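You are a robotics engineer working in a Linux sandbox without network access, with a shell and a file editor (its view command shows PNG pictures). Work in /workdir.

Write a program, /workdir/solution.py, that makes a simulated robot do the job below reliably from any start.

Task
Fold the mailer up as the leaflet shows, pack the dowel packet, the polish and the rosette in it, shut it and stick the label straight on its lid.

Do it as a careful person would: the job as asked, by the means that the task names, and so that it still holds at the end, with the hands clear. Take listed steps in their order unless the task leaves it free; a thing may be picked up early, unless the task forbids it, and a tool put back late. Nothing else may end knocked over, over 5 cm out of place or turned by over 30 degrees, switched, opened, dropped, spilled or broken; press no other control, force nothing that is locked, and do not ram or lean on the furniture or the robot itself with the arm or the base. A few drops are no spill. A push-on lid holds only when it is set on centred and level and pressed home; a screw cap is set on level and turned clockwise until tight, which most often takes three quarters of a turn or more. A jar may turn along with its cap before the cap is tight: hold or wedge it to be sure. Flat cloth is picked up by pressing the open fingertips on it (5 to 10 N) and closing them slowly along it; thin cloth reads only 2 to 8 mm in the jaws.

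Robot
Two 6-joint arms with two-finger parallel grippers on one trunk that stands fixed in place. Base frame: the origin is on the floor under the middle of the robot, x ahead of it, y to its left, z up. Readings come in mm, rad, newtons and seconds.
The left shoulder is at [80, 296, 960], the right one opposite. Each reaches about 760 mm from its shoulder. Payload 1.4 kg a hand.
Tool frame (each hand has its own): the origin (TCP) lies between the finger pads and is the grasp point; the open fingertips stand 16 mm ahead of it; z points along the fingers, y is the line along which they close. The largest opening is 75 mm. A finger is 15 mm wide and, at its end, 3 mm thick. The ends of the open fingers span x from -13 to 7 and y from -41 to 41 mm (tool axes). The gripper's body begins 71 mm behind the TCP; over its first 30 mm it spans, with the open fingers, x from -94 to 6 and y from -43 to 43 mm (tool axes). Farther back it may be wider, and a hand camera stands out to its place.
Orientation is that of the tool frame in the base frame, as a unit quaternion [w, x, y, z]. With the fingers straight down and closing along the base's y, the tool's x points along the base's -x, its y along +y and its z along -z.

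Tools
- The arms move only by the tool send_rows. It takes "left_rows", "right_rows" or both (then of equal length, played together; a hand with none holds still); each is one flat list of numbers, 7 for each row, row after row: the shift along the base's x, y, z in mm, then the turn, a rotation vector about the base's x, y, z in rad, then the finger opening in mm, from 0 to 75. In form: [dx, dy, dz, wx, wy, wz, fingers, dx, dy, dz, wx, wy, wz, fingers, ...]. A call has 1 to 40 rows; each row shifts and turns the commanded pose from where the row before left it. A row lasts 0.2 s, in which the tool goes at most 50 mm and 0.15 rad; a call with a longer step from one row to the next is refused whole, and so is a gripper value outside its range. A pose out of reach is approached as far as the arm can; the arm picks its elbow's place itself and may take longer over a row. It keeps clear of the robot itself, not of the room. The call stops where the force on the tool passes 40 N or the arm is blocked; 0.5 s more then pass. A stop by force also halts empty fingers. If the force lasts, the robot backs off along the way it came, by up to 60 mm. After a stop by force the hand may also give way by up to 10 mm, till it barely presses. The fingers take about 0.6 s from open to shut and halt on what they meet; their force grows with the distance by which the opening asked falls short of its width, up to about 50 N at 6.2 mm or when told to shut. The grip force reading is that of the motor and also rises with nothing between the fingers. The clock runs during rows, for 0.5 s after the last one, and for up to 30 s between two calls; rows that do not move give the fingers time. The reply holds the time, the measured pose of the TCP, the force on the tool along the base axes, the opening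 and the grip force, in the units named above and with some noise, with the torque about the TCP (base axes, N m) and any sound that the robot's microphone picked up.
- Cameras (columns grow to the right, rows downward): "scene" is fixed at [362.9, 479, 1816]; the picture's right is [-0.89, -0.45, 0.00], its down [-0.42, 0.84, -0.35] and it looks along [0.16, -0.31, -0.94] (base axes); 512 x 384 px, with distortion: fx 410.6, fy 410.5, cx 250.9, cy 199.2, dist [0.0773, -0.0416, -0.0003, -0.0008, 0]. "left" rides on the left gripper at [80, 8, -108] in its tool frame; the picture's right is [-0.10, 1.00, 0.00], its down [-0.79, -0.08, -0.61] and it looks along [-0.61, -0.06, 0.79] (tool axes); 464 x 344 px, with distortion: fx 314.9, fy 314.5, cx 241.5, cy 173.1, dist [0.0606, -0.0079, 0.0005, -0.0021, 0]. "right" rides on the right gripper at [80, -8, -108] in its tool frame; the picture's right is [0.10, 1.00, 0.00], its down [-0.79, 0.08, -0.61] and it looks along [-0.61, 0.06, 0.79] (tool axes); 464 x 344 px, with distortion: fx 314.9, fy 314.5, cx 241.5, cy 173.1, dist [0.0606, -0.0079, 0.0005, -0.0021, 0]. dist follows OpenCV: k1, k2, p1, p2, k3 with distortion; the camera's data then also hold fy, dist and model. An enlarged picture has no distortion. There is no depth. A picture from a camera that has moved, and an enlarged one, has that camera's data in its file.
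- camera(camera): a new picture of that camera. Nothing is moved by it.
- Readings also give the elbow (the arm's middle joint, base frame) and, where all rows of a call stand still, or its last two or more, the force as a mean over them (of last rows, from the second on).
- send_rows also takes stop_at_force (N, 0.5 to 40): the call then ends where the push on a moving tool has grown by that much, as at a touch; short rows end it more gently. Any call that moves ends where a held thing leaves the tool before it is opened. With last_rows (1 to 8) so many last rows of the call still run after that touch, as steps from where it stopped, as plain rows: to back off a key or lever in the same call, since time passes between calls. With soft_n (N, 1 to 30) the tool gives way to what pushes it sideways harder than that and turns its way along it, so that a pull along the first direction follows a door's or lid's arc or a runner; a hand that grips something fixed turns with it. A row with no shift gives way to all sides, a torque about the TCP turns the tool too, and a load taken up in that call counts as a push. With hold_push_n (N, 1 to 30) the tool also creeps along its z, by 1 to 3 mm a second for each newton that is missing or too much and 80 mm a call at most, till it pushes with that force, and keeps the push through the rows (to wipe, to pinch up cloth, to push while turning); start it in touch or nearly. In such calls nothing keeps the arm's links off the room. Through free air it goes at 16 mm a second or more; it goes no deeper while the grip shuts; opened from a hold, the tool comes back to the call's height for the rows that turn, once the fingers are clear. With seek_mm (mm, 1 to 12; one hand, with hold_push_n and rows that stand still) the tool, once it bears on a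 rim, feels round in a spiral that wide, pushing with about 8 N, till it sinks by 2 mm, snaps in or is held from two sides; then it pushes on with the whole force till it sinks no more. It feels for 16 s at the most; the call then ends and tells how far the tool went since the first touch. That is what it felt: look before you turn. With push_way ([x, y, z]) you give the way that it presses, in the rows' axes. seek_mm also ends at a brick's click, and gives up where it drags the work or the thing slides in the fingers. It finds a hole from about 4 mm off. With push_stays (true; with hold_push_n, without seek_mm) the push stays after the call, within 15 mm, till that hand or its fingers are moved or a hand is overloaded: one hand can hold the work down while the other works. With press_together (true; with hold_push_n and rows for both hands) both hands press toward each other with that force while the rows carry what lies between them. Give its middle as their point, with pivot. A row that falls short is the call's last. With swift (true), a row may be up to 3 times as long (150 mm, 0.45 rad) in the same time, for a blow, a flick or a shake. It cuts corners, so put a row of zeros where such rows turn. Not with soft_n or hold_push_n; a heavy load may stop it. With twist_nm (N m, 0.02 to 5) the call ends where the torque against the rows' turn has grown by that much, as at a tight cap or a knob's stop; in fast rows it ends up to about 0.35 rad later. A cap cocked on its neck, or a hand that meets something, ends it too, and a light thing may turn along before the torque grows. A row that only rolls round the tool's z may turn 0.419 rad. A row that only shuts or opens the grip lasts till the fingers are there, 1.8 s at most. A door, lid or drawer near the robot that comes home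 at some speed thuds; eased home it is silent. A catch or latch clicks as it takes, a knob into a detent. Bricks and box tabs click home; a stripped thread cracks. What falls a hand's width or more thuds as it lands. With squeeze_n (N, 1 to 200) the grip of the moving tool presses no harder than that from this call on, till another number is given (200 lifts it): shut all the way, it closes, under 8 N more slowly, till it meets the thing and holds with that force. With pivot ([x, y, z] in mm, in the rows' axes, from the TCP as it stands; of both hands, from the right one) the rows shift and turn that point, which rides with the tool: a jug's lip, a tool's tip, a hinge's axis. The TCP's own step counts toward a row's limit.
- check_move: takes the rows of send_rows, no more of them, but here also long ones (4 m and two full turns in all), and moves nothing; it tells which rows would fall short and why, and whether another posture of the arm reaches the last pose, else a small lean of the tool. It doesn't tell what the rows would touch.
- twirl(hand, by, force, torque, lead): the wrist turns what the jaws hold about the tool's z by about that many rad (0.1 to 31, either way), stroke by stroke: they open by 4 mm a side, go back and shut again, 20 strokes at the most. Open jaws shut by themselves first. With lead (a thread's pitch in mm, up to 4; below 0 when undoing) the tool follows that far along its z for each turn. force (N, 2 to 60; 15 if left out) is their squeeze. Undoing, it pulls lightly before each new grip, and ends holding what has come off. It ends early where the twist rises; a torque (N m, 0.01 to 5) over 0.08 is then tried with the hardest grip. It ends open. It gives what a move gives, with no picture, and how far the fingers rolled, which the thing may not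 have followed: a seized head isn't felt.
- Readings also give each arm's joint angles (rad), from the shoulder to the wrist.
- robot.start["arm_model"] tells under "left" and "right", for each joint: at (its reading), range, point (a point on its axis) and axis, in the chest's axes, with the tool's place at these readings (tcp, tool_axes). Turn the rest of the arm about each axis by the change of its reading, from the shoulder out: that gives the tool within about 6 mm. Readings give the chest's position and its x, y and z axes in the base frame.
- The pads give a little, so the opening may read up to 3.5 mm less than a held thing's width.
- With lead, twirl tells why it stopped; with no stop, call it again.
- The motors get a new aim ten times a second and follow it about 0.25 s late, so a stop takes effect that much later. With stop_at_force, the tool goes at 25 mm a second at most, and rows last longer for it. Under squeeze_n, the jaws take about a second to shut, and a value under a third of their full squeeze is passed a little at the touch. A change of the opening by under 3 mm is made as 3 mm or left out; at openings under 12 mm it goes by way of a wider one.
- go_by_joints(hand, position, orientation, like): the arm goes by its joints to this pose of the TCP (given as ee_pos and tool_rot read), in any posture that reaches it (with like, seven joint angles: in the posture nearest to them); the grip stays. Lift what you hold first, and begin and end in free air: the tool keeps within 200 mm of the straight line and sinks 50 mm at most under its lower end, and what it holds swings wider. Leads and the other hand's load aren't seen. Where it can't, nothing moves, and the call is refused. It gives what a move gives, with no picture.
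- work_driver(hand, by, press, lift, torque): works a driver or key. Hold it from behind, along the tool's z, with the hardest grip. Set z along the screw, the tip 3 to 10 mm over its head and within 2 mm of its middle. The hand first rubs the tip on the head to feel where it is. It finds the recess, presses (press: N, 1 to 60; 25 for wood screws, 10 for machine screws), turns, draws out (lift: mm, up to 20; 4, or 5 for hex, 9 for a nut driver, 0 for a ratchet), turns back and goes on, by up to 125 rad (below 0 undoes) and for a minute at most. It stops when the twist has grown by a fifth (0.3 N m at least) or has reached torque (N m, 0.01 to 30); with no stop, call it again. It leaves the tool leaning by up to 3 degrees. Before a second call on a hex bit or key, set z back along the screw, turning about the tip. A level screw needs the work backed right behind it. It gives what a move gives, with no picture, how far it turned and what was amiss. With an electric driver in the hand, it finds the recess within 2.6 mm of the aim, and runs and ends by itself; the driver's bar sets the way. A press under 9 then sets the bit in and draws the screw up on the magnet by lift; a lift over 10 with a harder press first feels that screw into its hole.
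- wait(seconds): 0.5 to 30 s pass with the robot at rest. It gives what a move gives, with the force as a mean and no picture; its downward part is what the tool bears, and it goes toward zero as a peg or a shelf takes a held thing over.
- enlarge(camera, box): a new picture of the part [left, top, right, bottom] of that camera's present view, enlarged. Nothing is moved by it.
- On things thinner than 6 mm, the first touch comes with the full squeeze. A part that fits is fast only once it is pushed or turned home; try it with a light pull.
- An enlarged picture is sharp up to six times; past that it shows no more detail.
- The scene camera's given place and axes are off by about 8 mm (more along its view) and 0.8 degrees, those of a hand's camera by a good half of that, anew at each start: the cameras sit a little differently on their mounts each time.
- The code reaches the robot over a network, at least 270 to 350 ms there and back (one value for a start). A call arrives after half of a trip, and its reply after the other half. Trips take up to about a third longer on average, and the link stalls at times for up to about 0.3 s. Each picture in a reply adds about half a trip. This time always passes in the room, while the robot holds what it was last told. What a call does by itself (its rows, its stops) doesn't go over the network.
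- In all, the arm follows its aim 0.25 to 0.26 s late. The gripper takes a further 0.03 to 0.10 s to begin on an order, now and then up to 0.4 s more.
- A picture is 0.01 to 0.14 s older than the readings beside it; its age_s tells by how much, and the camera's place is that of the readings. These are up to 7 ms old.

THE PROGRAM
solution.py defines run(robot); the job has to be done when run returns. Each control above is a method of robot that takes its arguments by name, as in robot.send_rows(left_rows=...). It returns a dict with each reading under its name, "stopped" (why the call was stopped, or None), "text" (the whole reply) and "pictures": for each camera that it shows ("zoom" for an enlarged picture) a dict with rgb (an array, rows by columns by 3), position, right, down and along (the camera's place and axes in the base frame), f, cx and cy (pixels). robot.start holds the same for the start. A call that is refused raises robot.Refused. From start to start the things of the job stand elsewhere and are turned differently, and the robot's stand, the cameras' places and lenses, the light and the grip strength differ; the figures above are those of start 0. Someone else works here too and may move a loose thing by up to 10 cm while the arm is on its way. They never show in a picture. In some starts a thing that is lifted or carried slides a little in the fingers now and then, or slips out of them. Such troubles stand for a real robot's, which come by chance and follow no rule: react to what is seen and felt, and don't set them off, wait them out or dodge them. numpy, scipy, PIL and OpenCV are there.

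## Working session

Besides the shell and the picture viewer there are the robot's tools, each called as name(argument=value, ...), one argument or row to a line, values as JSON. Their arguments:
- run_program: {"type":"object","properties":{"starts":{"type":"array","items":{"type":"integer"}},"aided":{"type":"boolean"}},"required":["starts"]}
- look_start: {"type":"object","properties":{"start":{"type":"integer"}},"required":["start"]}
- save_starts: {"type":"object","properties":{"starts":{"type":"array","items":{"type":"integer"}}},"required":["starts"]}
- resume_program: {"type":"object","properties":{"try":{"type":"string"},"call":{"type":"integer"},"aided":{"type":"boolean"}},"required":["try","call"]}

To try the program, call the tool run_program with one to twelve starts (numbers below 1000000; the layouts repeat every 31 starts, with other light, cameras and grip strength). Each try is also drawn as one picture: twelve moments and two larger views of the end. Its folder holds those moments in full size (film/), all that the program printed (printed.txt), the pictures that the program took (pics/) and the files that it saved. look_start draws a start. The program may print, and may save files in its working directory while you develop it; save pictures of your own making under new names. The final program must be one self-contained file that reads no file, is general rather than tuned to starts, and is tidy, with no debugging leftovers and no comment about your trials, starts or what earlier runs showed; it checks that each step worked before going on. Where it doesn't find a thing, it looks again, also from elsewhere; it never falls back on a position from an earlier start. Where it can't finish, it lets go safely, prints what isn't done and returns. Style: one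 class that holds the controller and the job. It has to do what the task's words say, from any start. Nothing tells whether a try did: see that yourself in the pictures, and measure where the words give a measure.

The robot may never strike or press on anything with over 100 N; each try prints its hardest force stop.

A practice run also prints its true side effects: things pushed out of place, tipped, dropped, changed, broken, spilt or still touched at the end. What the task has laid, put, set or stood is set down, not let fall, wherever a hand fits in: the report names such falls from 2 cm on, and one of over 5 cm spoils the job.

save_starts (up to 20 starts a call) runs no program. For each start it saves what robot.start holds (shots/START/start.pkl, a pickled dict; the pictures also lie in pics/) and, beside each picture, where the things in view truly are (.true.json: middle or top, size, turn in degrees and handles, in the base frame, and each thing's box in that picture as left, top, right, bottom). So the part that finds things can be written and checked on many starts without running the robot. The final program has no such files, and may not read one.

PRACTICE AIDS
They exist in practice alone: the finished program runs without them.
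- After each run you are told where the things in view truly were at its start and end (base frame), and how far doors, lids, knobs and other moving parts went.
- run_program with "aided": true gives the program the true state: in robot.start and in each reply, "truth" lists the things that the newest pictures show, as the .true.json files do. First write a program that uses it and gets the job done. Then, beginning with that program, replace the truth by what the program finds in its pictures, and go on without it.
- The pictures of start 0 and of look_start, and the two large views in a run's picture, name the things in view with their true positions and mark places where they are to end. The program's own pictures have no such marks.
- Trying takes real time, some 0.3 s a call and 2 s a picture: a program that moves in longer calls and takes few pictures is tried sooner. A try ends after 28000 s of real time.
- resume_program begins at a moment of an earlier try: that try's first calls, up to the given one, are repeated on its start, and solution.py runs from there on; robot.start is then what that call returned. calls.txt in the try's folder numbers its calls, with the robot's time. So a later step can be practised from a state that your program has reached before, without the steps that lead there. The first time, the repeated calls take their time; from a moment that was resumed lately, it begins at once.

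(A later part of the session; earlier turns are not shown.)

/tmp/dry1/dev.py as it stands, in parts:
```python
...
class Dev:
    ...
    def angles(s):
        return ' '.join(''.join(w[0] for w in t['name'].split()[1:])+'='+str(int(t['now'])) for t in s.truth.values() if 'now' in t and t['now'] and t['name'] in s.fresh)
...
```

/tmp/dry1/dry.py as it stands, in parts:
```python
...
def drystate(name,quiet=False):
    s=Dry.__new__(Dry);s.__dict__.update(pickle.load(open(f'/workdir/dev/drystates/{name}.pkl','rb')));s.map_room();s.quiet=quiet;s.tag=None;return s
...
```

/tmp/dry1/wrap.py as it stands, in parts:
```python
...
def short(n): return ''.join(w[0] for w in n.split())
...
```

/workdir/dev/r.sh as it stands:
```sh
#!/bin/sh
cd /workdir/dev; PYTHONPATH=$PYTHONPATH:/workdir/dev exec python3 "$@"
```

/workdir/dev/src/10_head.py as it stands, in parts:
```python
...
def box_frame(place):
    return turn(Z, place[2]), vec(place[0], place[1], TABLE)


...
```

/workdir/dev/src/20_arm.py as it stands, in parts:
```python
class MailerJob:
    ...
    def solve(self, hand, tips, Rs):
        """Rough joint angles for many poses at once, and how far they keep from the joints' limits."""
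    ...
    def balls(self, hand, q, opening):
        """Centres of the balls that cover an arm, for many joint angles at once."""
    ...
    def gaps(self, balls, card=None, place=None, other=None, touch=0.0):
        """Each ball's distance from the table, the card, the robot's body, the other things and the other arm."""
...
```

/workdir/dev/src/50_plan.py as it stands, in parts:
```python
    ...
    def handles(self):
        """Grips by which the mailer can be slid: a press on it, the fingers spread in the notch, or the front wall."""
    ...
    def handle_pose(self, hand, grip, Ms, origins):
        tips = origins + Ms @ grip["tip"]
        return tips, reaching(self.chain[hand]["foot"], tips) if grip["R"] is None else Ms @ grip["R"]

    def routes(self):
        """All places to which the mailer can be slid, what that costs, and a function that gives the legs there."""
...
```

```bash
cd /workdir/dev; cat src/45_inspect.py
```

```text
    # ---------------------------------------------------------------- inspecting the folds

    def likeness(self, pics, fit):
        """How well a fit explains the pictures' edges and their card-coloured parts."""
        total, frames = (fit["hit"] - 0.5).sum(), panel_frames(fit["angles"])
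        for pic, (eye, R) in zip(pics, fit["cameras"]):
            if "card" not in pic:
                uv = np.argwhere(pic["hidden"][::7, ::7] == 0)[:, ::-1] * 7.0
                _, red, yellow = self.tints(pic)
                card = np.clip(np.minimum(red / 0.08, yellow / 0.12), 0, 1)
                pic["card"] = rays(uv, pic) @ pic["R"], sample(card, uv) - 0.5
            total += 0.6 * pic["card"][1][cast(eye, pic["card"][0] @ R.T, frames)[0] >= 0].sum()
        return total

    def match(self, pics, starts, names):
        """The fit that explains the pictures best; where a panel fits badly, its crease is tried at other angles."""
        def attempt(start, reaches, shift):
            angles, caught = dict(start["angles"]), []
            for side in SIDES:
                angles.update(side_wall(side, angles[f"{side} outer wall"], bend_of(angles, side)))
                if locked(angles, side):
                    angles.update(side_wall(side, 89, 178), **dict.fromkeys(row_and_ears(side), 89))
                    caught += [*row_and_ears(side), f"{side} inner wall"]
            if len(caught) == 8:
                angles.update({"front wall": 89.5, "back wall": 89.5})
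                caught += ["front wall", "back wall"]
                if angles["lid"] > 30 and min(self.best[wing] for wing in LID_FLAPS[1:]) > 78:
                    angles.update(dict.fromkeys(LID_FLAPS[1:], 89))
                    caught += LID_FLAPS[1:]
                if angles["lid"] > 70:
                    angles.update(lid=min(angles["lid"], 91), tuck=180 - min(angles["lid"], 91))
                    caught.append("tuck")
            hinges = {name: 5 if name in names else 2.5 for name in creases if name not in caught and (
                name in names or max(abs(angles[n]) for n in (name, name.replace("inner wall", "wall top"))) > 3)}
            fit = self.fit_edges(pics, reaches, shift, hinges, {**start, "angles": angles})
            return {**fit, "score": self.likeness(pics, fit)}

        creases = [name for name in NAMES[1:] if not name.endswith("top")]
        best = max((attempt(start, (16, 10, 6, 3, 2), (6, 2)) for start in starts), key=lambda fit: fit["score"])
        for name in creases * 2:
            own, carried = best["hit"][best["panel"] == NAMES.index(name)], best["hit"][RIDES[name][best["panel"]]]
            if all(hits.sum() >= 0.6 * len(hits) - 1 for hits in (own, carried)) and (len(own) > 5 or name not in names):
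                continue
            lever = ((RIM[RIDES[name][OWNER]] - PANELS[name]["hinge"]) @ PANELS[name]["out"]).max()
            angles = np.arange(-12 * name.endswith("ear"), 116, np.clip(1100 / lever, 7, 16))
            if name.endswith("inner wall"):
                angles = np.arange(0, 181, 15) - best["angles"][name.replace("inner wall", "wall top")]
            fits = [attempt({**best, "angles": {**best["angles"], name: a}}, (9, 3), (1, 0.3)) for a in angles]
            fit = attempt(max(fits, key=lambda fit: fit["score"]), (9, 5, 3, 2), (3, 1))
            if fit["score"] > best["score"] + 3:
                best = fit
        return attempt(best, (3, 2), (3, 1))

    def viewpoints(self, names):
        """Hands and postures from which these flaps show their angles well, the best first."""
        M, origin = box_frame(self.place)
        frames, groups = panel_frames(self.angles), {True: [], False: []}
        for name, (R, t) in frames.items():
            rim = PANELS[name]["rim"][::3] @ R.T + t
            groups[bool(set(PANELS[name]["chain"]) & set(names))].append(np.c_[rim, np.tile(R[:, 2], (len(rim), 1))])
        anchor = np.concatenate(groups[False])
        flaps, found = np.concatenate(groups[True] or [anchor]), []
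        liking = (0, 1, 1, 0.3) if names else (0, 0.5, 0.9, 1)
        for hand in sorted(SIDES.keys() - self.carried):
            q, eyes, Rs = self.views(hand, origin + M @ flaps[:, :3].mean(0), 40, (250, 430), 2000)
            eyes, Rs = (eyes - origin) @ M, M.T @ Rs
            sights = flaps[:, :3] - eyes[:, None]
            facing = np.abs(dot(unit(sights), flaps[:, 3:]))
            worth = self.in_view(hand, flaps[:, :3], eyes, Rs) * np.interp(facing, (0.2, 0.4, 0.75, 1), liking)
            worth *= np.interp(np.linalg.norm(sights, axis=-1), (250, 500), (1, 0.4))
            worth *= (0.3 + np.minimum(self.in_view(hand, anchor[:, :3], eyes, Rs).mean(1), 0.7))[:, None]
            for i in np.argsort(-worth.mean(1))[:25]:
                clear = cast(eyes[i], sights[i], frames)[1] > 0.96
                found.append(((worth[i] * clear).mean() - 0.03 * np.abs(q[i] - self.aim[hand]).max(), hand, q[i]))
        return [view[1:] for view in sorted(found, key=lambda view: -view[0])]

    def inspect(self, *outcomes):
        """Find the mailer's place and folds, from above and if need be with a hand's camera; outcomes are guesses."""
        names, tried = list({name for outcome in outcomes for name in outcome if not name.endswith("top")}), []
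        starts = [dict(place=self.place, angles={**self.angles, **outcome}) for outcome in (*outcomes, {})]
        self.park(*SIDES)
        pics = [self.zoom(box_frame(self.place)[1] + 30 * Z, 560)]
        fit = max((self.fit_edges(pics, (16, 10, 6, 3, 2), (8, 3), start=start) for start in starts),
                  key=lambda fit: fit["hit"].sum())
        if fit["hit"].mean() < 0.4:
            found = self.find_blank(self.zoom(box_frame(self.place)[1], 900), np.arange(-48, 49, 4) + self.place[2])
            if found is not None:
                starts += [{**start, "place": found} for start in starts]
                pics = [self.zoom(box_frame(found)[1] + 30 * Z, 560)]
        while True:
            fit = self.match(pics, starts, names)
            doubtful = [name for name in names if fit["spread"].get(name, 0) > 2 + 3 * ("inner" in name)
                        or (fit["angles"][name] < 25 and "inner" not in name or name in LID_FLAPS) and not tried
                        or fit["hit"][RIDES[name][fit["panel"]]].sum() < 0.5 * RIDES[name][fit["panel"]].sum()]
            doubtful += [name for name, angle in starts[-1]["angles"].items()
                         if not tried and name not in names and "top" not in name and abs(fit["angles"][name] - angle) > 20]
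            self.note("match", len(pics), fit["hit"].mean() * 100, fit["score"], doubtful)
            if fit["hit"].mean() > 0.5:
                self.place, self.angles = fit["place"], fit["angles"]
                if not doubtful or len(tried) == 2:
                    return
            if len(tried) == 4 or not self.look_over(doubtful, tried):
                if fit["hit"].mean() > 0.5:
                    return
                raise Failure("the mailer cannot be made out")
            pics.append(self.look(tried[-1][0]))
            starts = [fit] + [{**start, "place": self.place} for start in starts[:len(outcomes) + 1]]

    def look_over(self, names, tried):
        """Take a hand's camera to a view of these flaps that is not among those tried."""
        for hand, q in self.viewpoints(names):
            if not any(hand == other and np.abs(q - done).max() < 0.4 for other, done in tried):
                try:
                    self.park(OTHER[hand])
                    self.travel(hand, q, 75)
                except Failure:
                    continue
                tried.append((hand, q))
                return True
        return False

    def check_unmoved(self):
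        """Fail if the scene camera shows the mailer elsewhere than it is thought to be."""
        fit = self.fit_edges([self.zoom(box_frame(self.place)[1] + 30 * Z, 560)], (9, 6, 3, 2), (4, 1.5))
        self.note("unmoved?", fit["hit"].sum(), len(fit["hit"]), fit["place"] - self.place)
        if len(fit["hit"]) > 30 and (fit["hit"].mean() < 0.35 or np.linalg.norm((fit["place"] - self.place) * [1, 1, 2]) > 8):
            raise Failure("the mailer has been moved")

    def refine(self, hand):
        """Till a hand is parked, correct its calibration by how its own camera sees the mailer."""
        pic = self.look(hand)
        fit = self.fit_edges([pic], (14, 9, 6, 4, 3, 2))
        (eye, R), (M, origin), tip = fit["cameras"][0], box_frame(self.place), self.pose(hand)[0]
        error = origin + M @ (eye + R @ ((tip - pic["at"]) @ pic["R"])) - tip
        self.note("refine", hand, error @ M, fit["hit"].sum(), len(fit["hit"]))
        if fit["hit"].sum() < max(20, 0.4 * len(fit["hit"])) or np.linalg.norm(error) > 9:
            return self.check_unmoved()
        self.fix[hand][6:9] += error
        self.corrected[hand] += error

    def wedged(self, hand, shift, folds):
        """How far the mailer has yielded, and the tuck's angle, as the hand that straddles lid and tuck sees them."""
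        pic, tip, M = self.look(hand), self.pose(hand)[0], box_frame(self.place)[0]
        starts = [dict(place=self.place + M @ shift * [1, 1, 0], angles={**self.angles, "lid": folds["lid"] + lid, "tuck": tuck})
                  for lid, tuck in [*product((-12, -6, 0, 6), (80, 92, 102, 112)), *product((-24, -12, 0), (64,))]]
        fit = max((self.fit_edges([pic], (16, 10, 6, 3, 2), (4, 1), {"lid": 6, "tuck": 8}, start) for start in starts),
                  key=lambda fit: (fit["hit"] - 0.5).sum())
        eye, R = fit["cameras"][0]
        seen = self.tip(hand) - eye - R @ ((tip - pic["at"]) @ pic["R"])
        self.note("wedged", seen, fit["angles"]["lid"], fit["angles"]["tuck"], fit["hit"].sum(), len(fit["hit"]), "prop", self.tip(OTHER[hand]))
        if fit["hit"].mean() < 0.5:
            return shift, folds["tuck"]
        return shift + limited(seen - shift, 8), fit["angles"]["tuck"]
```

```bash
cd /workdir/dev; pkill -f "dry.py 4 7"; tail -c 900 /tmp/dry1/out.txt; echo; ls drystates | grep fail; cat > /tmp/a.py <<'E'
from dry import *
for n in ('4','7','12','19','23','27'):
    b=drystate(n+'_fail')
    print(n,b.place.round(),b.edge,{short(k):round(v) for k,v in b.angles.items() if v},{k:t['middle'].round()[:2].tolist() for k,t in b.things.items()},b.label[0].round())
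    places,costs,leg=b.routes()
    print('  places',len(places),places.min(0) if len(places) else '',places.max(0) if len(places) else '')
    for g in b.handles():
        if g['R'] is None: continue
        o=[]
        for h in SIDES:
            M,origin=box_frame(b.place)
            tip,R=b.handle_pose(h,g,M,origin);q,sl=b.solve(h,tip,R);sl2=b.solve(h,tip-45*R[:,2],R)[1]
            gp=b.gaps(b.balls(h,q,g['opening']),touch=TOUCH)
            o.append((h[0],round(float(min(sl,sl2)),2),round(float(gp.min())),int(gp.argmin())))
        print('   ',g['tip'].round(),g['R'][:,2].round(2),o)
E
./r.sh /tmp/a.py
```

```text
1  ctrow:l -7 @1[428, 194, 278]  ctlow:l 10  rtlow:l 8  rtrow:r 9 <futt> @1[398, 179, 285] <ptdp> <ptp> <ptr>  ftt:r 12  ftlw:l 12  ftrw:r 10  ptti:r 3 <stm> @1[383, 44, 300] <ttl> <liotl>  :l 15 <pio>  | 1996s cpu 222
26  @1[459, 86, -15]  ltfw:l -2  rtfw:r 13  ltl:l 11  rtbw:l 4  rtfw:r 1 @1[369, 191, 97]  titlbe:r 5  titlfe:r 10  titrbe:l 11  titrfe:l 12  stbwu:r 13  stfwu:l -0  ltlow:r 11  ltrow:l 10  ctrow:l 0 @1[429, 146, 262]  ctlow:l 9  rtlow:l 8  rtrow:r 11 <futt> <ptdp> <ptp> <ptr>  ftt:l 12  ftlw:l 11  ftrw:r 11  ptti:l 6 <stm> @1[354, 101, 232] <ttl> <liotl>  :l 15 <pio>  | 1970s cpu 255
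27  @2[461, 292, 52]  ltfw:l 2 @1[416, 262, 14]  rtfw:r 9  ltl:l 9 @1[446, 262, -8]  rtbw:l -8  rtfw:r -8 @1[446, 337, 74]  titlbe:r 3 @1[296, 412, 262]  titlfe:l 6  titrbe:r 10 FAIL there is no place at which the hands reach the mailer ['fold_once', 'relocate']  | 760s cpu 218
28   ltfw:l -8
12_fail.pkl
16_fail.pkl
17_fail.pkl
19_fail.pkl
23_fail.pkl
27_fail.pkl
4_fail.pkl
7_fail.pkl
4 [ 433.  194. -111.] 251.49184260393548 {'fw': 47} {'dowel packet': [423.0, -262.0], 'polish': [312.0, -166.0], 'rosette': [521.0, -19.0]} [ 533. -146.  815.]
  places 1 [ 432.78108588  193.62877651 -111.35864836] [ 432.78108588  193.62877651 -111.35864836]
    [  0. -92.  30.] [ 0.   -0.31 -0.95] [('l', -0.97, 74, 7), ('r', -0.3, 53, 33)]
    [  0. -90.  28.] [ 0.  0. -1.] [('l', -0.93, 63, 33), ('r', -0.3, 32, 33)]
    [  0. -87.  26.] [ 0.    0.31 -0.95] [('l', -0.91, 40, 33), ('r', -0.3, 16, 33)]
    [  2. -92.  30.] [ 0.26 -0.31 -0.91] [('l', -0.73, 69, 6), ('r', -0.3, 33, 21)]
    [  2. -90.  28.] [ 0.28  0.   -0.96] [('l', -0.75, 67, 6), ('r', -0.3, 15, 33)]
    [  3. -87.  26.] [ 0.26  0.31 -0.91] [('l', -0.79, 47, 33), ('r', -0.3, 2, 33)]
    [ -2. -92.  30.] [-0.26 -0.31 -0.91] [('l', -0.96, 69, 7), ('r', -0.3, 65, 47)]
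    [ -2. -90.  28.] [-0.28  0.   -0.96] [('l', -1.04, 54, 33), ('r', -0.3, 52, 33)]
    [ -3. -87.  26.] [-0.26  0.31 -0.91] [('l', -1.07, 34, 33), ('r', -0.3, 31, 33)]
7 [378. 279. -87.] 291.51979022496636 {'fw': 15} {'dowel packet': [465.0, -73.0], 'polish': [536.0, -162.0], 'rosette': [645.0, -182.0]} [571.  14. 815.]
  places 1 [377.55146722 278.80929228 -87.44601089] [377.55146722 278.80929228 -87.44601089]
    [   0. -106.    8.] [ 0.   -0.31 -0.95] [('l', -0.95, 25, 20), ('r', -0.3, -13, 20)]
    [   0. -104.    6.] [ 0.  0. -1.] [('l', -0.88, -5, 30), ('r', -0.3, -17, 30)]
    [   0. -101.    4.] [ 0.    0.31 -0.95] [('l', -0.81, -26, 34), ('r', -0.3, -36, 34)]
    [   2. -106.    8.] [ 0.26 -0.31 -0.91] [('l', -0.93, 24, 20), ('r', -0.3, -17, 30)]
    [   2. -104.    6.] [ 0.28  0.   -0.96] [('l', -1.01, -6, 30), ('r', -0.3, -23, 34)]
    [   3. -101.    4.] [ 0.26  0.31 -0.91] [('l', -1.04, -27, 34), ('r', -0.3, -36, 34)]
    [  -2. -106.    8.] [-0.26 -0.31 -0.91] [('l', -0.66, 27, 20), ('r', -0.3, 10, 20)]
    [  -2. -104.    6.] [-0.28  0.   -0.96] [('l', -0.62, -3, 30), ('r', -0.3, -6, 30)]
    [  -3. -101.    4.] [-0.26  0.31 -0.91] [('l', -0.59, -25, 34), ('r', 0.1, -25, 34)]
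12 [ 434.  270. -122.] 280.2279042377246 {'fw': 15} {'dowel packet': [520.0, -202.0], 'polish': [445.0, -51.0], 'rosette': [403.0, -236.0]} [590. -43. 815.]
  places 1 [ 434.11795046  270.23591014 -121.74010821] [ 434.11795046  270.23591014 -121.74010821]
    [   0. -106.    8.] [ 0.   -0.31 -0.95] [('l', -0.52, 51, 6), ('r', -0.3, 19, 33)]
    [   0. -104.    6.] [ 0.  0. -1.] [('l', -0.34, 50, 6), ('r', -0.3, -1, 33)]
    [   0. -101.    4.] [ 0.    0.31 -0.95] [('l', -0.21, 39, 33), ('r', -0.3, -15, 33)]
    [   2. -106.    8.] [ 0.26 -0.31 -0.91] [('l', -0.31, 47, 6), ('r', -0.3, 5, 33)]
    [   2. -104.    6.] [ 0.28  0.   -0.96] [('l', -0.2, 45, 6), ('r', -0.3, -13, 33)]
    [   3. -101.    4.] [ 0.26  0.31 -0.91] [('l', -0.12, 36, 8), ('r', -0.3, -17, 33)]
    [  -2. -106.    8.] [-0.26 -0.31 -0.91] [('l', -0.76, 47, 7), ('r', -0.3, 34, 33)]
    [  -2. -104.    6.] [-0.28  0.   -0.96] [('l', -0.53, 45, 7), ('r', -0.3, 12, 33)]
    [  -3. -101.    4.] [-0.26  0.31 -0.91] [('l', -0.28, 31, 33), ('r', -0.3, -4, 33)]
19 [ 458.  162. -101.] 294.661112429335 {'fw': 47} {'dowel packet': [496.0, -379.0], 'polish': [410.0, -307.0], 'rosette': [542.0, -204.0]} [528. -49. 815.]
  places 80 [ 353.20573466  147.08191376 -101.01564935] [488.20573466 252.08191376 251.48435065]
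    [  0. -92.  30.] [ 0.   -0.31 -0.95] [('l', -0.93, 74, 6), ('r', -0.3, 65, 6)]
    [  0. -90.  28.] [ 0.  0. -1.] [('l', -0.88, 72, 6), ('r', -0.3, 64, 47)]
    [  0. -87.  26.] [ 0.    0.31 -0.95] [('l', -0.85, 62, 33), ('r', -0.3, 53, 47)]
    [  2. -92.  30.] [ 0.26 -0.31 -0.91] [('l', -1.02, 69, 6), ('r', -0.33, 56, 6)]
    [  2. -90.  28.] [ 0.28  0.   -0.96] [('l', -1.07, 67, 6), ('r', -0.3, 47, 33)]
    [  3. -87.  26.] [ 0.26  0.31 -0.91] [('l', -0.97, 58, 8), ('r', -0.3, 38, 33)]
    [ -2. -92.  30.] [-0.26 -0.31 -0.91] [('l', -0.71, 69, 7), ('r', -0.3, 69, 7)]
    [ -2. -90.  28.] [-0.28  0.   -0.96] [('l', -0.72, 67, 7), ('r', 0.15, 67, 7)]
    [ -3. -87.  26.] [-0.26  0.31 -0.91] [('l', -0.76, 58, 9), ('r', 0.25, 58, 9)]
23 [ 414.  219. -105.] 242.31199429008592 {'fw': 47} {'dowel packet': [478.0, -183.0], 'polish': [430.0, -56.0], 'rosette': [337.0, -178.0]} [542. -36. 815.]
  places 1 [ 413.85661652  218.88799129 -105.00332276] [ 413.85661652  218.88799129 -105.00332276]
    [  0. -92.  30.] [ 0.   -0.31 -0.95] [('l', -1.04, 74, 6), ('r', -0.3, 34, 21)]
    [  0. -90.  28.] [ 0.  0. -1.] [('l', -1.02, 42, 33), ('r', -0.3, 14, 33)]
    [  0. -87.  26.] [ 0.    0.31 -0.95] [('l', -1.01, 18, 33), ('r', -0.3, -1, 33)]
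    [  2. -92.  30.] [ 0.26 -0.31 -0.91] [('l', -0.78, 69, 6), ('r', -0.3, 13, 21)]
    [  2. -90.  28.] [ 0.28  0.   -0.96] [('l', -0.81, 50, 33), ('r', -0.3, -3, 33)]
    [  3. -87.  26.] [ 0.26  0.31 -0.91] [('l', -0.87, 23, 33), ('r', -0.3, -14, 33)]
    [ -2. -92.  30.] [-0.26 -0.31 -0.91] [('l', -0.88, 67, 33), ('r', -0.3, 56, 33)]
    [ -2. -90.  28.] [-0.28  0.   -0.96] [('l', -0.93, 36, 33), ('r', -0.3, 33, 33)]
    [ -3. -87.  26.] [-0.26  0.31 -0.91] [('l', -1.02, 14, 33), ('r', -0.3, 13, 33)]
27 [296. 412. 262.] 239.72944418263427 {'fw': 68, 'bw': 68, 'l': 7, 'lfe': 92, 'lbe': 92, 'rbe': 92} {'dowel packet': [474.0, -159.0], 'polish': [300.0, 80.0], 'rosette': [367.0, -98.0]} [497.  44. 815.]
  places 1 [296.01274129 411.6298678  261.58030821] [296.01274129 411.6298678  261.58030821]
    [-30. -68.  34.] [ 0.  0. -1.] [('l', 0.75, -1, 25), ('r', -0.3, -17, 39)]
    [ 27. -68.  34.] [-0.42  0.   -0.91] [('l', 0.31, -12, 25), ('r', -0.3, -26, 39)]
    [-27. -68.  34.] [ 0.42  0.   -0.91] [('l', 0.41, 2, 25), ('r', -0.31, -33, 34)]
    [ 30. -65.  34.] [ 0.    0.37 -0.93] [('l', 0.32, -17, 24), ('r', -0.3, -36, 40)]
    [-30. -68.  34.] [ 0.  0. -1.] [('l', -0.22, -7, 30), ('r', -0.99, -17, 22)]
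    [ 27. -68.  34.] [-0.42  0.   -0.91] [('l', 0.24, -17, 22), ('r', -0.99, -17, 22)]
    [-27. -68.  34.] [ 0.42  0.   -0.91] [('l', -0.53, 0, 22), ('r', -1.0, -26, 39)]
    [ 30. -65.  34.] [ 0.    0.37 -0.93] [('l', -0.26, -17, 22), ('r', -1.08, -36, 40)]
```

```bash
cd /workdir/dev; for n in 1 3 6 11 13 14; do echo "== $n"; grep -E "target|taken|slid|spread|seen|touch" /workdir/runs/091_start$n/log.txt | head -24 | cut -c1-150 | sed 's/, /,/g'; done
```

```text
== 1
[54] seen [391.9,293.7,-121.7]  | true  (([382.0,297.0,743.0],-122.0),([379.0,299.0,741.0],-122.0)) 0.1
[55] target [451.9,203.7,5.8] ('left',18,array([451.90470555,203.73843648,  5.81609602]))
[60] touch l tipM [-0.1,-102.7,-0.8] err [-0.1,2.3,-0.8] rerr 0.8 F [-0.2,1.7,9.8] g 0.0
[61] spread l tipM [7.5,-102.2,-0.2] err [7.5,2.8,0.5] rerr 2.1 F [1.4,-0.6,6.9] g 13.1
[63] taken l tipM [3.9,-106.2,0.6] err [3.9,-1.2,-3.2] rerr 1.0 F [-1.3,1.3,-0.7] g 14.5
[64] slid l tipM [2.2,-107.4,1.5] err [2.2,-2.4,-2.2] rerr 0.9 F [0.8,2.2,-1.1] g 14.5
[65] slid l tipM [1.3,-105.1,2.3] err [1.3,-0.1,-1.5] rerr 0.3 F [-0.4,0.0,0.4] g 14.7
[66] slid l tipM [0.2,-105.6,3.7] err [0.2,-0.6,-0.1] rerr 0.4 F [-0.7,-0.9,0.2] g 14.7
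[67] slid l tipM [-0.1,-105.0,3.6] err [-0.1,-0.0,-0.2] rerr 0.5 F [-2.3,0.5,0.3] g 15.0
[68] slid l tipM [-1.4,-104.6,3.9] err [-1.4,0.4,0.1] rerr 0.4 F [-2.0,0.5,1.3] g 15.2
[72] seen [453.6,207.9,3.6] t=19 rfe=18 rwt=11 riw=-1 | true bw=0 l=0 (([441.0,217.0,743.0],4.0),([441.0,213.0,742.0],4.0)) 0.7
[85] touch l tipM [-2.9,-104.3,1.1] err [-2.9,0.7,1.1] rerr 0.6 F [-0.2,-0.2,9.2] g 0.0
[86] spread l tipM [-3.9,-102.7,0.3] err [-3.9,2.3,-0.8] rerr 0.9 F [1.7,-3.1,2.7] g 12.9
[105] seen [451.9,212.4,4.3] fw=13 rfe=33 rwt=1 | true row=0 rfe=0 fw=12 low=0 (([439.0,222.0,743.0],4.0),([440.0,218.0,742.0],4.0)) 1.3
[130] seen [451.9,213.0,4.1] fw=12 rfe=31 rwt=1 | true row=0 rfe=0 fw=11 low=0 lbe=0 (([439.0,222.0,743.0],4.0),([440.0,218.0,742.0],4.0)) 0.
[156] seen [452.1,213.8,3.6] fw=40 t=18 rfe=2 rwt=1 | true row=0 rfe=0 rbe=0 fw=37 low=0 (([440.0,223.0,743.0],4.0),([440.0,219.0,741.0],4.0)
[188] seen [453.7,208.1,1.8] fw=40 t=19 rfe=2 rwt=1 | true rw=0 lbe=0 lw=0 (([441.0,218.0,743.0],2.0),([441.0,214.0,742.0],2.0)) 1.7
[220] seen [454.5,205.6,0.9] fw=40 t=18 rfe=2 rwt=1 | true rw=0 lbe=0 lw=0 (([442.0,215.0,743.0],1.0),([442.0,211.0,742.0],1.0)) 1.6
[252] seen [455.0,203.2,0.2] fw=40 rfe=5 rwt=1 | true rw=0 lbe=0 lw=0 (([443.0,213.0,743.0],0.0),([443.0,209.0,742.0],0.0)) 2.5
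[262] seen [454.9,203.1,0.2] fw=40 t=18 rfe=6 rwt=1 | true lbe=0 lw=0 (([443.0,213.0,743.0],0.0),([443.0,209.0,742.0],0.0)) 0.3
[294] seen [455.7,200.4,-0.8] fw=40 t=19 rfe=6 rwt=1 | true rbe=0 rw=0 lbe=0 lw=0 (([443.0,210.0,743.0],-1.0),([443.0,206.0,742.0],-1.0)) 2.6
== 3
[56] seen [516.6,261.8,-115.3]  | true  (([514.0,266.0,743.0],-115.0),([510.0,268.0,741.0],-115.0)) 0.1
[57] target [456.6,261.8,12.2] ('left',19,array([456.60213597,261.76954712, 12.16489468]))
[62] touch l tipM [1.8,-104.4,-0.7] err [1.8,0.6,-0.7] rerr 0.3 F [0.3,-0.1,8.5] g 0.0
[63] spread l tipM [1.3,-102.9,-0.2] err [1.3,2.0,0.4] rerr 0.3 F [-0.4,-1.6,6.9] g 14.0
[65] taken l tipM [1.7,-107.2,1.0] err [1.7,-2.2,-2.7] rerr 0.7 F [-0.9,1.8,-1.7] g 14.8
[66] slid l tipM [0.6,-107.2,1.2] err [0.6,-2.2,-2.6] rerr 0.7 F [1.0,1.3,-0.4] g 15.6
[67] slid l tipM [-0.1,-106.0,1.5] err [-0.1,-1.0,-2.3] rerr 0.6 F [-0.1,-0.6,0.8] g 18.0
[73] seen [457.6,255.1,-97.9]  | true  (([455.0,261.0,743.0],-98.0),([451.0,261.0,742.0],-98.0)) 0.4
[73] target [456.6,261.8,12.2] ('left',15,array([457.57240911,255.069452  ,  7.14377432]))
[78] touch l tipM [-0.5,-105.3,-1.5] err [-0.5,-0.4,-1.5] rerr 0.2 F [-0.5,1.2,8.9] g 0.0
[79] spread l tipM [-4.3,-104.2,-1.4] err [-4.3,0.8,0.1] rerr 0.9 F [-0.6,-3.0,8.1] g 13.6
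[81] taken l tipM [-3.7,-106.8,-0.8] err [-3.7,-1.8,-3.5] rerr 0.8 F [-0.6,1.8,-0.9] g 13.6
[82] slid l tipM [-0.1,-107.7,1.1] err [-0.1,-2.7,-1.5] rerr 0.6 F [0.1,0.7,-0.7] g 18.0
[88] seen [444.2,253.0,-98.8]  | true fw=1 lfe=0 low=0 (([441.0,258.0,743.0],-99.0),([437.0,259.0,742.0],-99.0)) 0.3
[88] target [456.6,261.8,12.2] ('left',16,array([459.18440152,267.99359364, 13.71831644]))
[93] touch l tipM [0.3,-102.0,-1.2] err [0.3,3.0,-1.2] rerr 0.6 F [-0.9,2.3,8.5] g 0.0
[94] spread l tipM [-0.1,-101.0,-0.9] err [-0.1,4.0,0.3] rerr 0.8 F [-0.7,-1.5,9.0] g 14.0
[96] taken l tipM [-0.2,-107.8,0.1] err [-0.2,-2.8,-3.0] rerr 0.5 F [-1.2,1.1,-2.3] g 14.8
[97] slid l tipM [-0.3,-104.1,1.0] err [-0.3,0.9,-2.2] rerr 0.5 F [-0.4,-0.2,0.2] g 18.4
[103] seen [440.9,270.6,-84.5]  | true fw=0 lfe=0 low=0 lbe=0 (([438.0,277.0,743.0],-84.0),([434.0,277.0,742.0],-84.0)) 0.3
[103] target [456.6,261.8,12.2] ('left',14,array([455.85743804,255.58917445, 12.96238637]))
[108] touch l tipM [1.5,-103.7,-1.6] err [1.5,1.3,-1.6] rerr 0.7 F [-0.5,0.8,7.8] g 0.0
[109] spread l tipM [-2.7,-102.9,-1.4] err [-2.7,2.1,0.1] rerr 1.2 F [0.5,-3.0,8.1] g 14.0
[111] taken l tipM [-2.3,-105.0,-0.4] err [-2.3,-0.0,-2.9] rerr 0.4 F [1.3,0.4,-1.5] g 14.0
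== 6
[55] seen [480.9,309.4,-74.0]  | true  (([483.0,315.0,743.0],-74.0),([479.0,314.0,741.0],-74.0)) 0.1
[56] target [510.9,144.4,1.0] ('left',12,array([510.90760329,144.40759383,  0.96993292]))
[61] touch l tipM [0.3,-103.8,-0.7] err [0.2,1.2,-0.7] rerr 0.6 F [0.5,-1.0,8.4] g 0.0
[62] spread l tipM [-5.0,-102.6,-0.7] err [-5.0,2.4,0.1] rerr 1.7 F [-0.4,-2.1,5.2] g 14.2
[64] taken l tipM [-2.0,-106.7,0.4] err [-2.0,-1.7,-2.9] rerr 0.6 F [-0.3,1.9,-1.1] g 14.8
[65] slid l tipM [-1.1,-105.1,2.9] err [-1.1,-0.1,-0.5] rerr 0.3 F [-0.4,-1.8,0.2] g 15.2
[66] slid l tipM [0.2,-104.8,3.0] err [0.2,0.2,-0.3] rerr 0.3 F [-2.4,1.2,0.4] g 17.9
[72] seen [495.1,205.8,-34.4] t=13 | true lbe=0 lw=0 (([496.0,213.0,743.0],-34.0),([494.0,210.0,742.0],-34.0)) 0.5
[72] target [510.9,144.4,1.0] ('left',6,array([510.09701932,145.77086675,  3.05124174]))
[79] touch l tipM [-1.3,-102.5,-0.6] err [-1.3,2.5,-0.6] rerr 0.5 F [-2.0,-0.3,8.4] g 0.0
[80] spread l tipM [-8.3,-100.8,-1.1] err [-8.3,4.2,-0.5] rerr 1.6 F [-1.5,-2.6,8.2] g 14.3
[82] taken l tipM [-2.8,-106.1,0.4] err [-2.8,-1.1,-2.6] rerr 0.5 F [0.1,0.8,-1.0] g 14.8
[83] slid l tipM [-1.5,-104.1,1.6] err [-1.5,0.9,-1.3] rerr 0.2 F [-2.1,0.9,2.3] g 15.4
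[84] slid l tipM [-1.2,-103.0,2.2] err [-1.2,2.0,-0.8] rerr 0.2 F [-2.6,1.5,0.2] g 15.7
[88] seen [515.3,152.9,-1.6] t=7 | true lw=0 (([516.0,160.0,743.0],-1.0),([516.0,156.0,742.0],-1.0)) 1.7
[100] touch l tipM [-2.0,-101.3,-1.0] err [-2.0,3.7,-1.0] rerr 0.7 F [0.4,0.8,9.7] g 0.0
[101] spread l tipM [-0.1,-100.5,-0.8] err [-0.1,4.5,0.1] rerr 0.4 F [-1.7,-1.5,9.1] g 14.0
[117] seen [514.3,153.6,-1.5] fw=-1 | true row=0 (([515.0,161.0,743.0],-1.0),([515.0,157.0,742.0],-1.0)) 0.8
[133] touch l tipM [0.4,-102.4,1.2] err [0.4,2.6,1.2] rerr 0.3 F [1.1,0.3,9.8] g 0.0
[134] spread l tipM [-1.2,-102.2,1.0] err [-1.2,2.8,-0.2] rerr 0.8 F [1.8,-2.7,2.8] g 14.5
[153] seen [513.4,154.7,-1.0] l=2 row=2 | true fw=0 row=0 lbe=0 (([514.0,162.0,743.0],0.0),([514.0,158.0,742.0],0.0)) 1.7
[163] seen [512.7,154.4,-1.2] l=2 row=2 | true lw=0 (([513.0,162.0,743.0],-1.0),([513.0,158.0,742.0],-1.0)) 0.5
[172] seen [512.4,153.9,-1.2] l=2 row=2 | true lw=0 (([513.0,161.0,743.0],-1.0),([513.0,157.0,742.0],-1.0)) 0.5
== 11
[53] seen [465.6,84.3,-126.8]  | true  (([469.0,87.0,743.0],-127.0),([466.0,89.0,741.0],-127.0)) 0.1
[54] target [405.6,84.3,15.7] ('left',16,array([420.6424842 , 54.34606877,-21.82292654]))
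[62] touch l tipM [0.5,-102.7,-0.8] err [0.5,2.3,-0.8] rerr 0.8 F [-1.5,1.8,8.6] g 0.0
[63] spread l tipM [-0.4,-102.4,-0.5] err [-0.4,2.6,0.3] rerr 0.6 F [0.1,-2.9,5.6] g 14.2
[65] taken l tipM [-0.1,-106.4,2.5] err [-0.1,-1.4,-1.0] rerr 0.5 F [-0.7,2.0,-1.0] g 14.9
[66] slid l tipM [-0.5,-107.5,2.1] err [-0.5,-2.5,-1.4] rerr 0.8 F [0.2,1.4,-0.9] g 15.2
[67] slid l tipM [-1.3,-106.3,3.0] err [-1.2,-1.3,-0.5] rerr 0.5 F [1.0,1.4,-0.2] g 18.2
[73] seen [399.4,99.9,-100.9]  | true  (([403.0,104.0,743.0],-101.0),([399.0,104.0,742.0],-101.0)) 0.3
[73] target [405.6,84.3,15.7] ('right',18,array([414.36180382, 84.8868063 , 19.12673023]))
[82] touch r tipM [2.2,-106.4,-2.0] err [2.2,-1.4,-2.0] rerr 0.7 F [-0.9,0.5,9.8] g 0.0
[83] spread r tipM [9.7,-103.8,-1.8] err [9.7,1.2,0.2] rerr 2.1 F [3.3,-2.9,9.0] g 13.9
[85] taken r tipM [3.6,-105.2,2.5] err [3.6,-0.2,0.3] rerr 0.9 F [1.2,-0.8,0.3] g 13.9
[86] slid r tipM [2.3,-107.4,0.8] err [2.2,-2.4,-1.5] rerr 1.1 F [-1.9,1.8,0.2] g 14.2
[87] slid r tipM [-1.2,-104.9,1.2] err [-1.2,0.1,-1.0] rerr 0.8 F [-0.7,1.7,0.9] g 14.9
[88] slid r tipM [-1.0,-106.5,1.6] err [-1.0,-1.5,-0.6] rerr 0.6 F [-1.2,-2.0,0.6] g 18.5
[96] seen [423.2,73.9,-29.0]  | true lbe=0 lw=0 (([425.0,82.0,743.0],-29.0),([423.0,78.0,742.0],-29.0)) 1.8
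[96] target [405.6,84.3,15.7] ('left',8,array([408.18671856, 88.85942095, 16.04619867]))
[101] touch l tipM [-1.7,-102.7,-0.0] err [-1.7,2.3,-0.1] rerr 0.4 F [0.2,-0.4,8.6] g 0.0
[102] spread l tipM [-7.9,-99.3,0.3] err [-7.9,5.7,0.3] rerr 2.0 F [-1.9,-2.5,8.9] g 14.2
[104] taken l tipM [-2.4,-102.9,2.3] err [-2.4,2.1,-2.0] rerr 0.7 F [0.7,0.6,-1.0] g 14.5
[105] slid l tipM [-1.4,-102.8,3.1] err [-1.4,2.2,-1.2] rerr 0.4 F [-2.5,2.1,-0.1] g 14.5
[106] slid l tipM [-0.1,-105.0,2.8] err [-0.1,0.0,-1.5] rerr 0.2 F [1.6,-3.1,-0.1] g 14.5
[110] seen [408.5,89.5,14.5]  | true lw=0 l=0 (([408.0,98.0,743.0],15.0),([409.0,94.0,742.0],15.0)) 0.1
[127] touch l tipM [-0.9,-103.4,-0.5] err [-0.9,1.6,-0.5] rerr 0.5 F [-1.2,1.1,8.4] g 0.0
== 13
[54] seen [470.8,159.0,-70.2]  | true  (([470.0,159.0,743.0],-70.0),([466.0,158.0,741.0],-70.0)) 0.1
[55] target [470.8,189.0,34.8] ('left',9,array([440.79782618,173.96698988,-10.22543091]))
[63] touch l tipM [-3.0,-102.2,-1.7] err [-3.0,2.8,-1.7] rerr 0.8 F [0.1,-0.4,8.3] g 0.0
[64] spread l tipM [-7.3,-101.3,-1.5] err [-7.3,3.7,0.2] rerr 1.4 F [-0.4,-2.3,8.1] g 13.7
[66] taken l tipM [-4.2,-104.9,0.1] err [-4.2,0.1,-2.4] rerr 0.8 F [-0.1,-0.1,-1.0] g 13.7
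[67] slid l tipM [-0.1,-105.0,1.6] err [-0.1,-0.0,-0.9] rerr 0.5 F [-0.9,0.4,1.1] g 13.7
[68] slid l tipM [-0.8,-103.9,1.9] err [-0.8,1.1,-0.6] rerr 0.3 F [-1.0,-0.1,0.8] g 13.7
[69] slid l tipM [-1.5,-105.3,2.7] err [-1.5,-0.3,0.2] rerr 0.5 F [-1.7,0.3,0.7] g 13.7
[73] seen [443.7,173.7,-11.5]  | true low=0 lbe=0 lw=0 l=0 (([439.0,177.0,743.0],-12.0),([438.0,173.0,742.0],-12.0)) 0.4
[73] target [470.8,189.0,34.8] ('left',7,array([473.66204564,188.68271868, 33.50199048]))
[79] touch l tipM [-1.3,-103.2,-0.4] err [-1.3,1.8,-0.4] rerr 0.6 F [-0.7,-0.1,9.7] g 0.0
[80] spread l tipM [-8.9,-100.0,-1.3] err [-8.9,5.0,-0.9] rerr 2.4 F [-1.9,-2.7,9.1] g 13.9
[82] taken l tipM [-8.7,-104.1,0.8] err [-8.7,0.9,-1.9] rerr 1.9 F [0.8,-0.5,0.7] g 14.1
[83] slid l tipM [-2.8,-104.3,1.8] err [-2.8,0.7,-0.9] rerr 0.9 F [-2.0,2.5,0.8] g 14.1
[84] slid l tipM [-3.6,-104.7,2.1] err [-3.6,0.3,-0.6] rerr 0.5 F [-2.0,2.8,1.7] g 14.1
[88] seen [471.7,191.0,30.6]  | true lbe=0 lw=0 l=0 (([464.0,193.0,743.0],31.0),([466.0,190.0,742.0],31.0)) 1.1
[98] touch l tipM [-0.1,-103.1,-0.5] err [-0.1,1.9,-0.5] rerr 0.4 F [0.1,1.3,9.2] g 0.0
[99] spread l tipM [-2.4,-101.1,-1.6] err [-2.4,3.9,-1.0] rerr 1.2 F [0.4,-3.2,8.1] g 13.4
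[118] seen [470.1,194.9,31.5] fw=12 | true lfe=0 low=0 lbe=0 fw=10 row=0 bw=0 (([463.0,197.0,743.0],31.0),([465.0,194.0,742.0],31.0)) 0.8
[147] seen [470.0,194.9,31.5] fw=49 | true low=0 lbe=0 lw=0 bw=0 l=0 (([462.0,198.0,743.0],31.0),([464.0,194.0,742.0],31.0)) 0.7
[160] seen [469.6,194.3,31.3] fw=48 | true lbe=0 lw=0 (([462.0,197.0,743.0],31.0),([464.0,193.0,742.0],31.0)) 0.5
[169] seen [469.1,193.9,31.2] fw=49 | true lbe=0 lw=0 (([462.0,196.0,743.0],31.0),([464.0,193.0,742.0],31.0)) 1.0
[180] seen [468.7,193.2,31.1] fw=49 | true low=0 lbe=0 lw=0 (([461.0,196.0,743.0],31.0),([463.0,192.0,742.0],31.0)) 0.5
[192] seen [468.1,192.7,31.0] fw=49 | true low=0 lbe=0 lw=0 (([461.0,195.0,743.0],31.0),([463.0,192.0,741.0],31.0)) 0.5
== 14
[110] seen [464.6,343.0,-102.3]  | true  (([468.0,342.0,743.0],-102.0),([464.0,343.0,741.0],-102.0)) 0.1
[111] target [509.6,283.0,32.7] ('left',16,array([464.5901055 ,298.02664672, 10.15739023]))
[116] touch l tipM [1.3,-104.9,-1.1] err [1.3,0.1,-1.1] rerr 0.2 F [-0.0,1.0,8.4] g 0.0
[117] spread l tipM [6.2,-103.4,-0.7] err [6.2,1.6,0.4] rerr 1.2 F [1.1,-2.4,7.3] g 13.8
[119] taken l tipM [3.1,-106.8,0.5] err [3.1,-1.8,-2.8] rerr 0.8 F [-0.1,2.2,-1.3] g 13.8
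[120] slid l tipM [0.6,-106.3,1.3] err [0.6,-1.3,-2.0] rerr 1.0 F [-1.0,2.2,-0.6] g 13.8
[121] slid l tipM [-0.9,-105.4,3.1] err [-0.9,-0.4,-0.2] rerr 0.3 F [-1.2,-1.1,0.7] g 18.2
[127] seen [435.6,303.4,-57.2] lfe=2 | true fw=0 bw=0 (([438.0,306.0,743.0],-57.0),([435.0,304.0,742.0],-57.0)) 0.6
[127] target [509.6,283.0,32.7] ('left',10,array([465.55930277,303.37749272, 10.25960089]))
[135] touch l tipM [-1.9,-103.3,-1.6] err [-1.9,1.7,-1.6] rerr 0.5 F [0.7,0.6,10.4] g 0.0
[136] spread l tipM [-9.3,-102.5,-1.5] err [-9.3,2.4,0.0] rerr 2.0 F [-1.1,-1.1,9.8] g 14.0
[138] taken l tipM [-5.5,-105.4,-1.1] err [-5.5,-0.4,-3.6] rerr 1.4 F [-0.4,0.0,-0.6] g 14.0
[139] slid l tipM [-2.2,-105.5,1.4] err [-2.2,-0.5,-1.1] rerr 0.5 F [-0.9,-0.4,0.1] g 18.4
[145] seen [453.8,282.2,-48.9] t=12 lfe=2 | true fw=0 low=0 lbe=0 lw=0 (([456.0,285.0,743.0],-49.0),([453.0,282.0,742.0],-49.0)) 0.5
[145] target [509.6,283.0,32.7] ('left',9,array([453.82307395,297.22463657, 11.1018995 ]))
[150] touch l tipM [-3.6,-104.7,-1.6] err [-3.6,0.3,-1.6] rerr 0.7 F [-0.8,1.0,8.2] g 0.0
[151] spread l tipM [-11.1,-103.1,-1.1] err [-11.1,1.9,0.5] rerr 2.2 F [-1.1,-1.6,8.9] g 14.0
[153] taken l tipM [-3.3,-105.9,1.4] err [-3.3,-0.9,-1.5] rerr 0.6 F [0.1,-0.1,-1.0] g 14.5
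[154] slid l tipM [-2.0,-105.5,2.8] err [-2.0,-0.5,-0.1] rerr 0.2 F [-1.1,0.2,0.7] g 18.2
[160] seen [466.7,281.9,-47.8] t=12 lfe=2 | true low=0 lbe=0 lw=0 (([469.0,285.0,743.0],-47.0),([466.0,282.0,742.0],-47.0)) 0.3
[160] target [509.6,283.0,32.7] ('left',8,array([451.67912344,281.88208413,  4.65325487]))
[168] touch l tipM [-2.7,-101.9,-1.6] err [-2.7,3.1,-1.6] rerr 0.9 F [0.6,0.5,9.4] g 0.0
[169] spread l tipM [-10.5,-100.6,-1.1] err [-10.5,4.4,0.5] rerr 2.0 F [-1.5,-1.9,9.4] g 14.3
[171] taken l tipM [-3.2,-104.8,1.3] err [-3.2,0.2,-1.6] rerr 0.6 F [-0.5,0.3,-1.8] g 14.3
```

```bash
cd /workdir/dev; cat off.py; grep -n "def find_table" -A48 src/40_find.py; ls /workdir/shots | head -50 | tr '\n' ' '
```

```text
from wrap import *
class Fake:
    class Refused(Exception): pass
    def __init__(s,i): s.start=pickle.load(open(f'/workdir/shots/{i}/start.pkl','rb'))
    def camera(s,camera): return dict(pictures={camera:dict(s.start['pictures'][camera])})
    def enlarge(s,camera,box):
        p=dict(s.start['pictures'][camera]);p['rgb']=p['rgb'];return dict(pictures={'zoom':p})
def fake(i):
    b=MailerJob(Fake(i));T=json.load(open(glob.glob(f'/workdir/shots/{i}/pics/*scene*.true.json')[0]))
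    return b,{t['name']:t for t in (T if isinstance(T,list) else T['things'])}
def sheet(ims,n,name='a'):
    ims=list(ims)
    while len(ims)%n: ims.append(ims[0]*0)
    cv2.imwrite(f'/workdir/pics/{name}.png',np.vstack([np.hstack(ims[i:i+n]) for i in range(0,len(ims),n)]))
LAY=pickle.load(open('/workdir/dev/layouts.pkl','rb'))
def world(i):
    b,T=fake(i);L=LAY[i];b.place=L['place'].copy();b.edge=L['edge'];b.end=L['end'];c=L['clutter'];b.clutter=c[(c[:,0]>b.edge+360)|((c[:,1]>380)&(c[:,2]<770)&(c[:,0]>b.edge+120))]
    b.note=lambda *a:print('   ',*map(fmt,a))
    if 'label' in T: b.note_label((vec(*T['label']['centre']),T['label']['yaw']-90))
    else: b.note_label((vec(T['label feeder']['centre'][0]-43,T['label feeder']['centre'][1],815),180))
    b.things={n:dict(middle=vec(*T[n]['centre']),yaw=T[n]['yaw'],points=block(T[n]['centre'],THINGS[n],T[n]['yaw'])) for n in THINGS if n in T}
    b.map_room();return b
def diag(b,w,place,room=None,top=3):
    M,o=box_frame(place)
    for hand in SIDES:
        q,sl=b.solve(hand,o+w['tip']@M.T,M@w['R']);balls=b.balls(hand,q,w['opening'])
        G=np.stack([b.gaps(balls[:,i],c,place,touch=TOUCH) for i,c in enumerate(w['cards'])],1)
        sp=np.minimum(G.min((1,2)),80*sl.min(1)-2.6)
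        for i in np.argsort(-sp)[:top]:
            s_,k=np.unravel_index(G[i].argmin(),G[i].shape);lo,hi=b.chain[hand]['range'].T;j=sl[i].argmin()
            print(hand,i,w.get('settings',[0]*999)[i],'gap',G[i].min().round(1),'stop',s_,'ball',k,HAND[k].tolist() if k<len(HAND) else ARM[k-len(HAND)],'at',((balls[i,s_,k]-o)@M).round(),'slack',sl[i].min().round(2),'stop',j,'joint',np.minimum(q[i,j]-lo,hi-q[i,j]).argmin())
        if w['holds']: print('  holds for',OTHER[hand],len(b.rate(OTHER[hand],w['holds'],place)[0]),'of',len(w['holds']['tip']))
def diag2(b,work,place,top=4):
    holds=work['holds'];M,origin=box_frame(place)
    for hand in SIDES:
        k,spare,balls=b.rate(hand,work,place)
        if not len(k): continue
        j,free,others=b.rate(OTHER[hand],holds,place)
        if not len(j): continue
        for i in np.argsort(-(np.minimum(spare,15)-work['cost'][k]))[:top]:
            path,radii=balls[i].reshape(-1,3),np.tile(RADII,len(balls[i]))
            D=(cdist(others[:,0].reshape(-1,3),path)-radii).reshape(len(j),len(RADII),-1)-RADII[None,:,None]
            ap=D.min((1,2));n=ap.argmax();a,c=np.unravel_index(D[n].argmin(),D[n].shape)
            press=needed_press(holds['tip'][j,0],work['tip'][k[i]],work['force'][k[i]])
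            print(hand,work['settings'][k[i]],'apart',ap[n].round(1),'holder ball',a,'worker stop,ball',divmod(c,len(RADII)),'press',press[n].round(1),press.min().round(1),holds['tip'][j[n],0].round(),holds['R'][j[n],0][:,2].round(2))
def overlay(b,pic,fit,i=0,k=2):
    im=cv2.resize(pic['rgb'][:,:,::-1],None,fx=k,fy=k,interpolation=cv2.INTER_CUBIC).copy();eye,R=fit['cameras'][i]
    e=b.outline(pic,eye,R,panel_frames(fit['angles']));o,c=b.evidence(pic,e,2)
    for uv,kind,h in zip(e['uv'],e['kind'],c.max(1)):
        cv2.circle(im,tuple(int(v) for v in (uv+.5)*k),2,[(0,255,0),(255,255,0),(255,0,255)][kind] if h>1 else (0,0,255),-1)
    return im
43:    def find_table(self, pic):
44-        """The table's front edge and its right end: the first long straight steps out from the blank."""
45-        light, red, yellow = self.tints(pic)
46-        plain = (np.hypot(red, yellow) < 0.2) & (pic["hidden"] == 0) & (self.card_mask(pic) == 0)
47-        view = sample(np.where(plain, light, np.nan), project(GRID, pic), np.nan)
48-
49-        def first_step(rows, start):
50-            steps = np.ma.masked_invalid(rows[:-3] - rows[3:])
51-            sizes = np.where(steps.count(1) > 15, np.ma.median(np.abs(steps), 1).filled(0), 0)[:start]
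52-            found = np.flatnonzero(sizes > 0.12)
53-            low = max(found[-1] - 5, 0) if len(found) else 0
54-            return low + np.argmax(sizes[low:low + 6]) + 1.5
55-
56-        M, origin = box_frame(self.place)
57-        row, column = ((origin + M @ BALANCE - GRID[0, 0])[:2] / CELL).astype(int)
58-        front = first_step(view[:, 110:320], row)
59-        end = first_step(view[int(front) + 5:int(front) + 130].T, column - 60)
60-        self.edge, self.end = GRID[0, 0, :2] + CELL * vec(front, end)
61-
62-    def find_label(self, pic, height=FEEDER[2]):
63-        """The label's middle and the heading of its free end, where the barcode is; None if it is not in view."""
64-        light, red, yellow = self.tints(pic)
65-        paper = (light > 0.55) & (np.hypot(red, yellow) < 0.2) & (pic["hidden"] == 0)
66-        best = (12, None)
67-        for contour in blobs(paper):
68-            outline = on_plane(contour, pic, TABLE + height)[:, :2]
69-            corner = np.median(outline, 0) - 80
70-            sheet = filled((320, 320), np.clip(2 * (outline - corner), -9, 329)).astype(np.uint8)
71-            sheet = cv2.morphologyEx(sheet, cv2.MORPH_OPEN, disc(16))
72-            if not sheet.any():
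73-                continue
74-            points = hull(np.argwhere(sheet)[:, ::-1] / 2 + corner)
75-            middle, size, yaw = cv2.minAreaRect(points)
76-            misfit = np.linalg.norm(np.sort(size) - LABEL) + 50 * (1 - cv2.contourArea(points) / (np.prod(size) + 1))
77-            if misfit < best[0] and middle[0] > self.edge - 30:
78-                best = misfit, (vec(*middle, TABLE + height), yaw + 90 * (size[0] < size[1]))
79-        if best[1] is None:
80-            return None
81-        middle, yaw = best[1]
82-        strip = block(26 * X, (20, 36, 0))[:, :2]
83-        ends = [sample(light, project(np.c_[strip, 0 * strip[:, 0]] @ turn(Z, a).T + middle, pic)).mean()
84-                for a in (yaw, yaw + 180)]
85-        return middle, wrap(yaw + 180 * np.argmin(ends))
86-
87-    def held_label(self, hand, side):
88-        """How far the held label's far edge lies ahead and to the left of the fingertips, and how far it is turned."""
89-        tip = self.pose(hand)[0]
90-        axes = box_frame(self.place)[0] @ tool_axes(vec(0, side * cos(43), -sin(43)), -side * X)
91-        pic = self.zoom(tip + 30 * axes[:, 2], 330)
0 1 10 11 12 13 14 15 16 17 18 19 2 20 21 22 23 24 25 26 27 28 29 3 30 4 5 6 7 8 9 
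```

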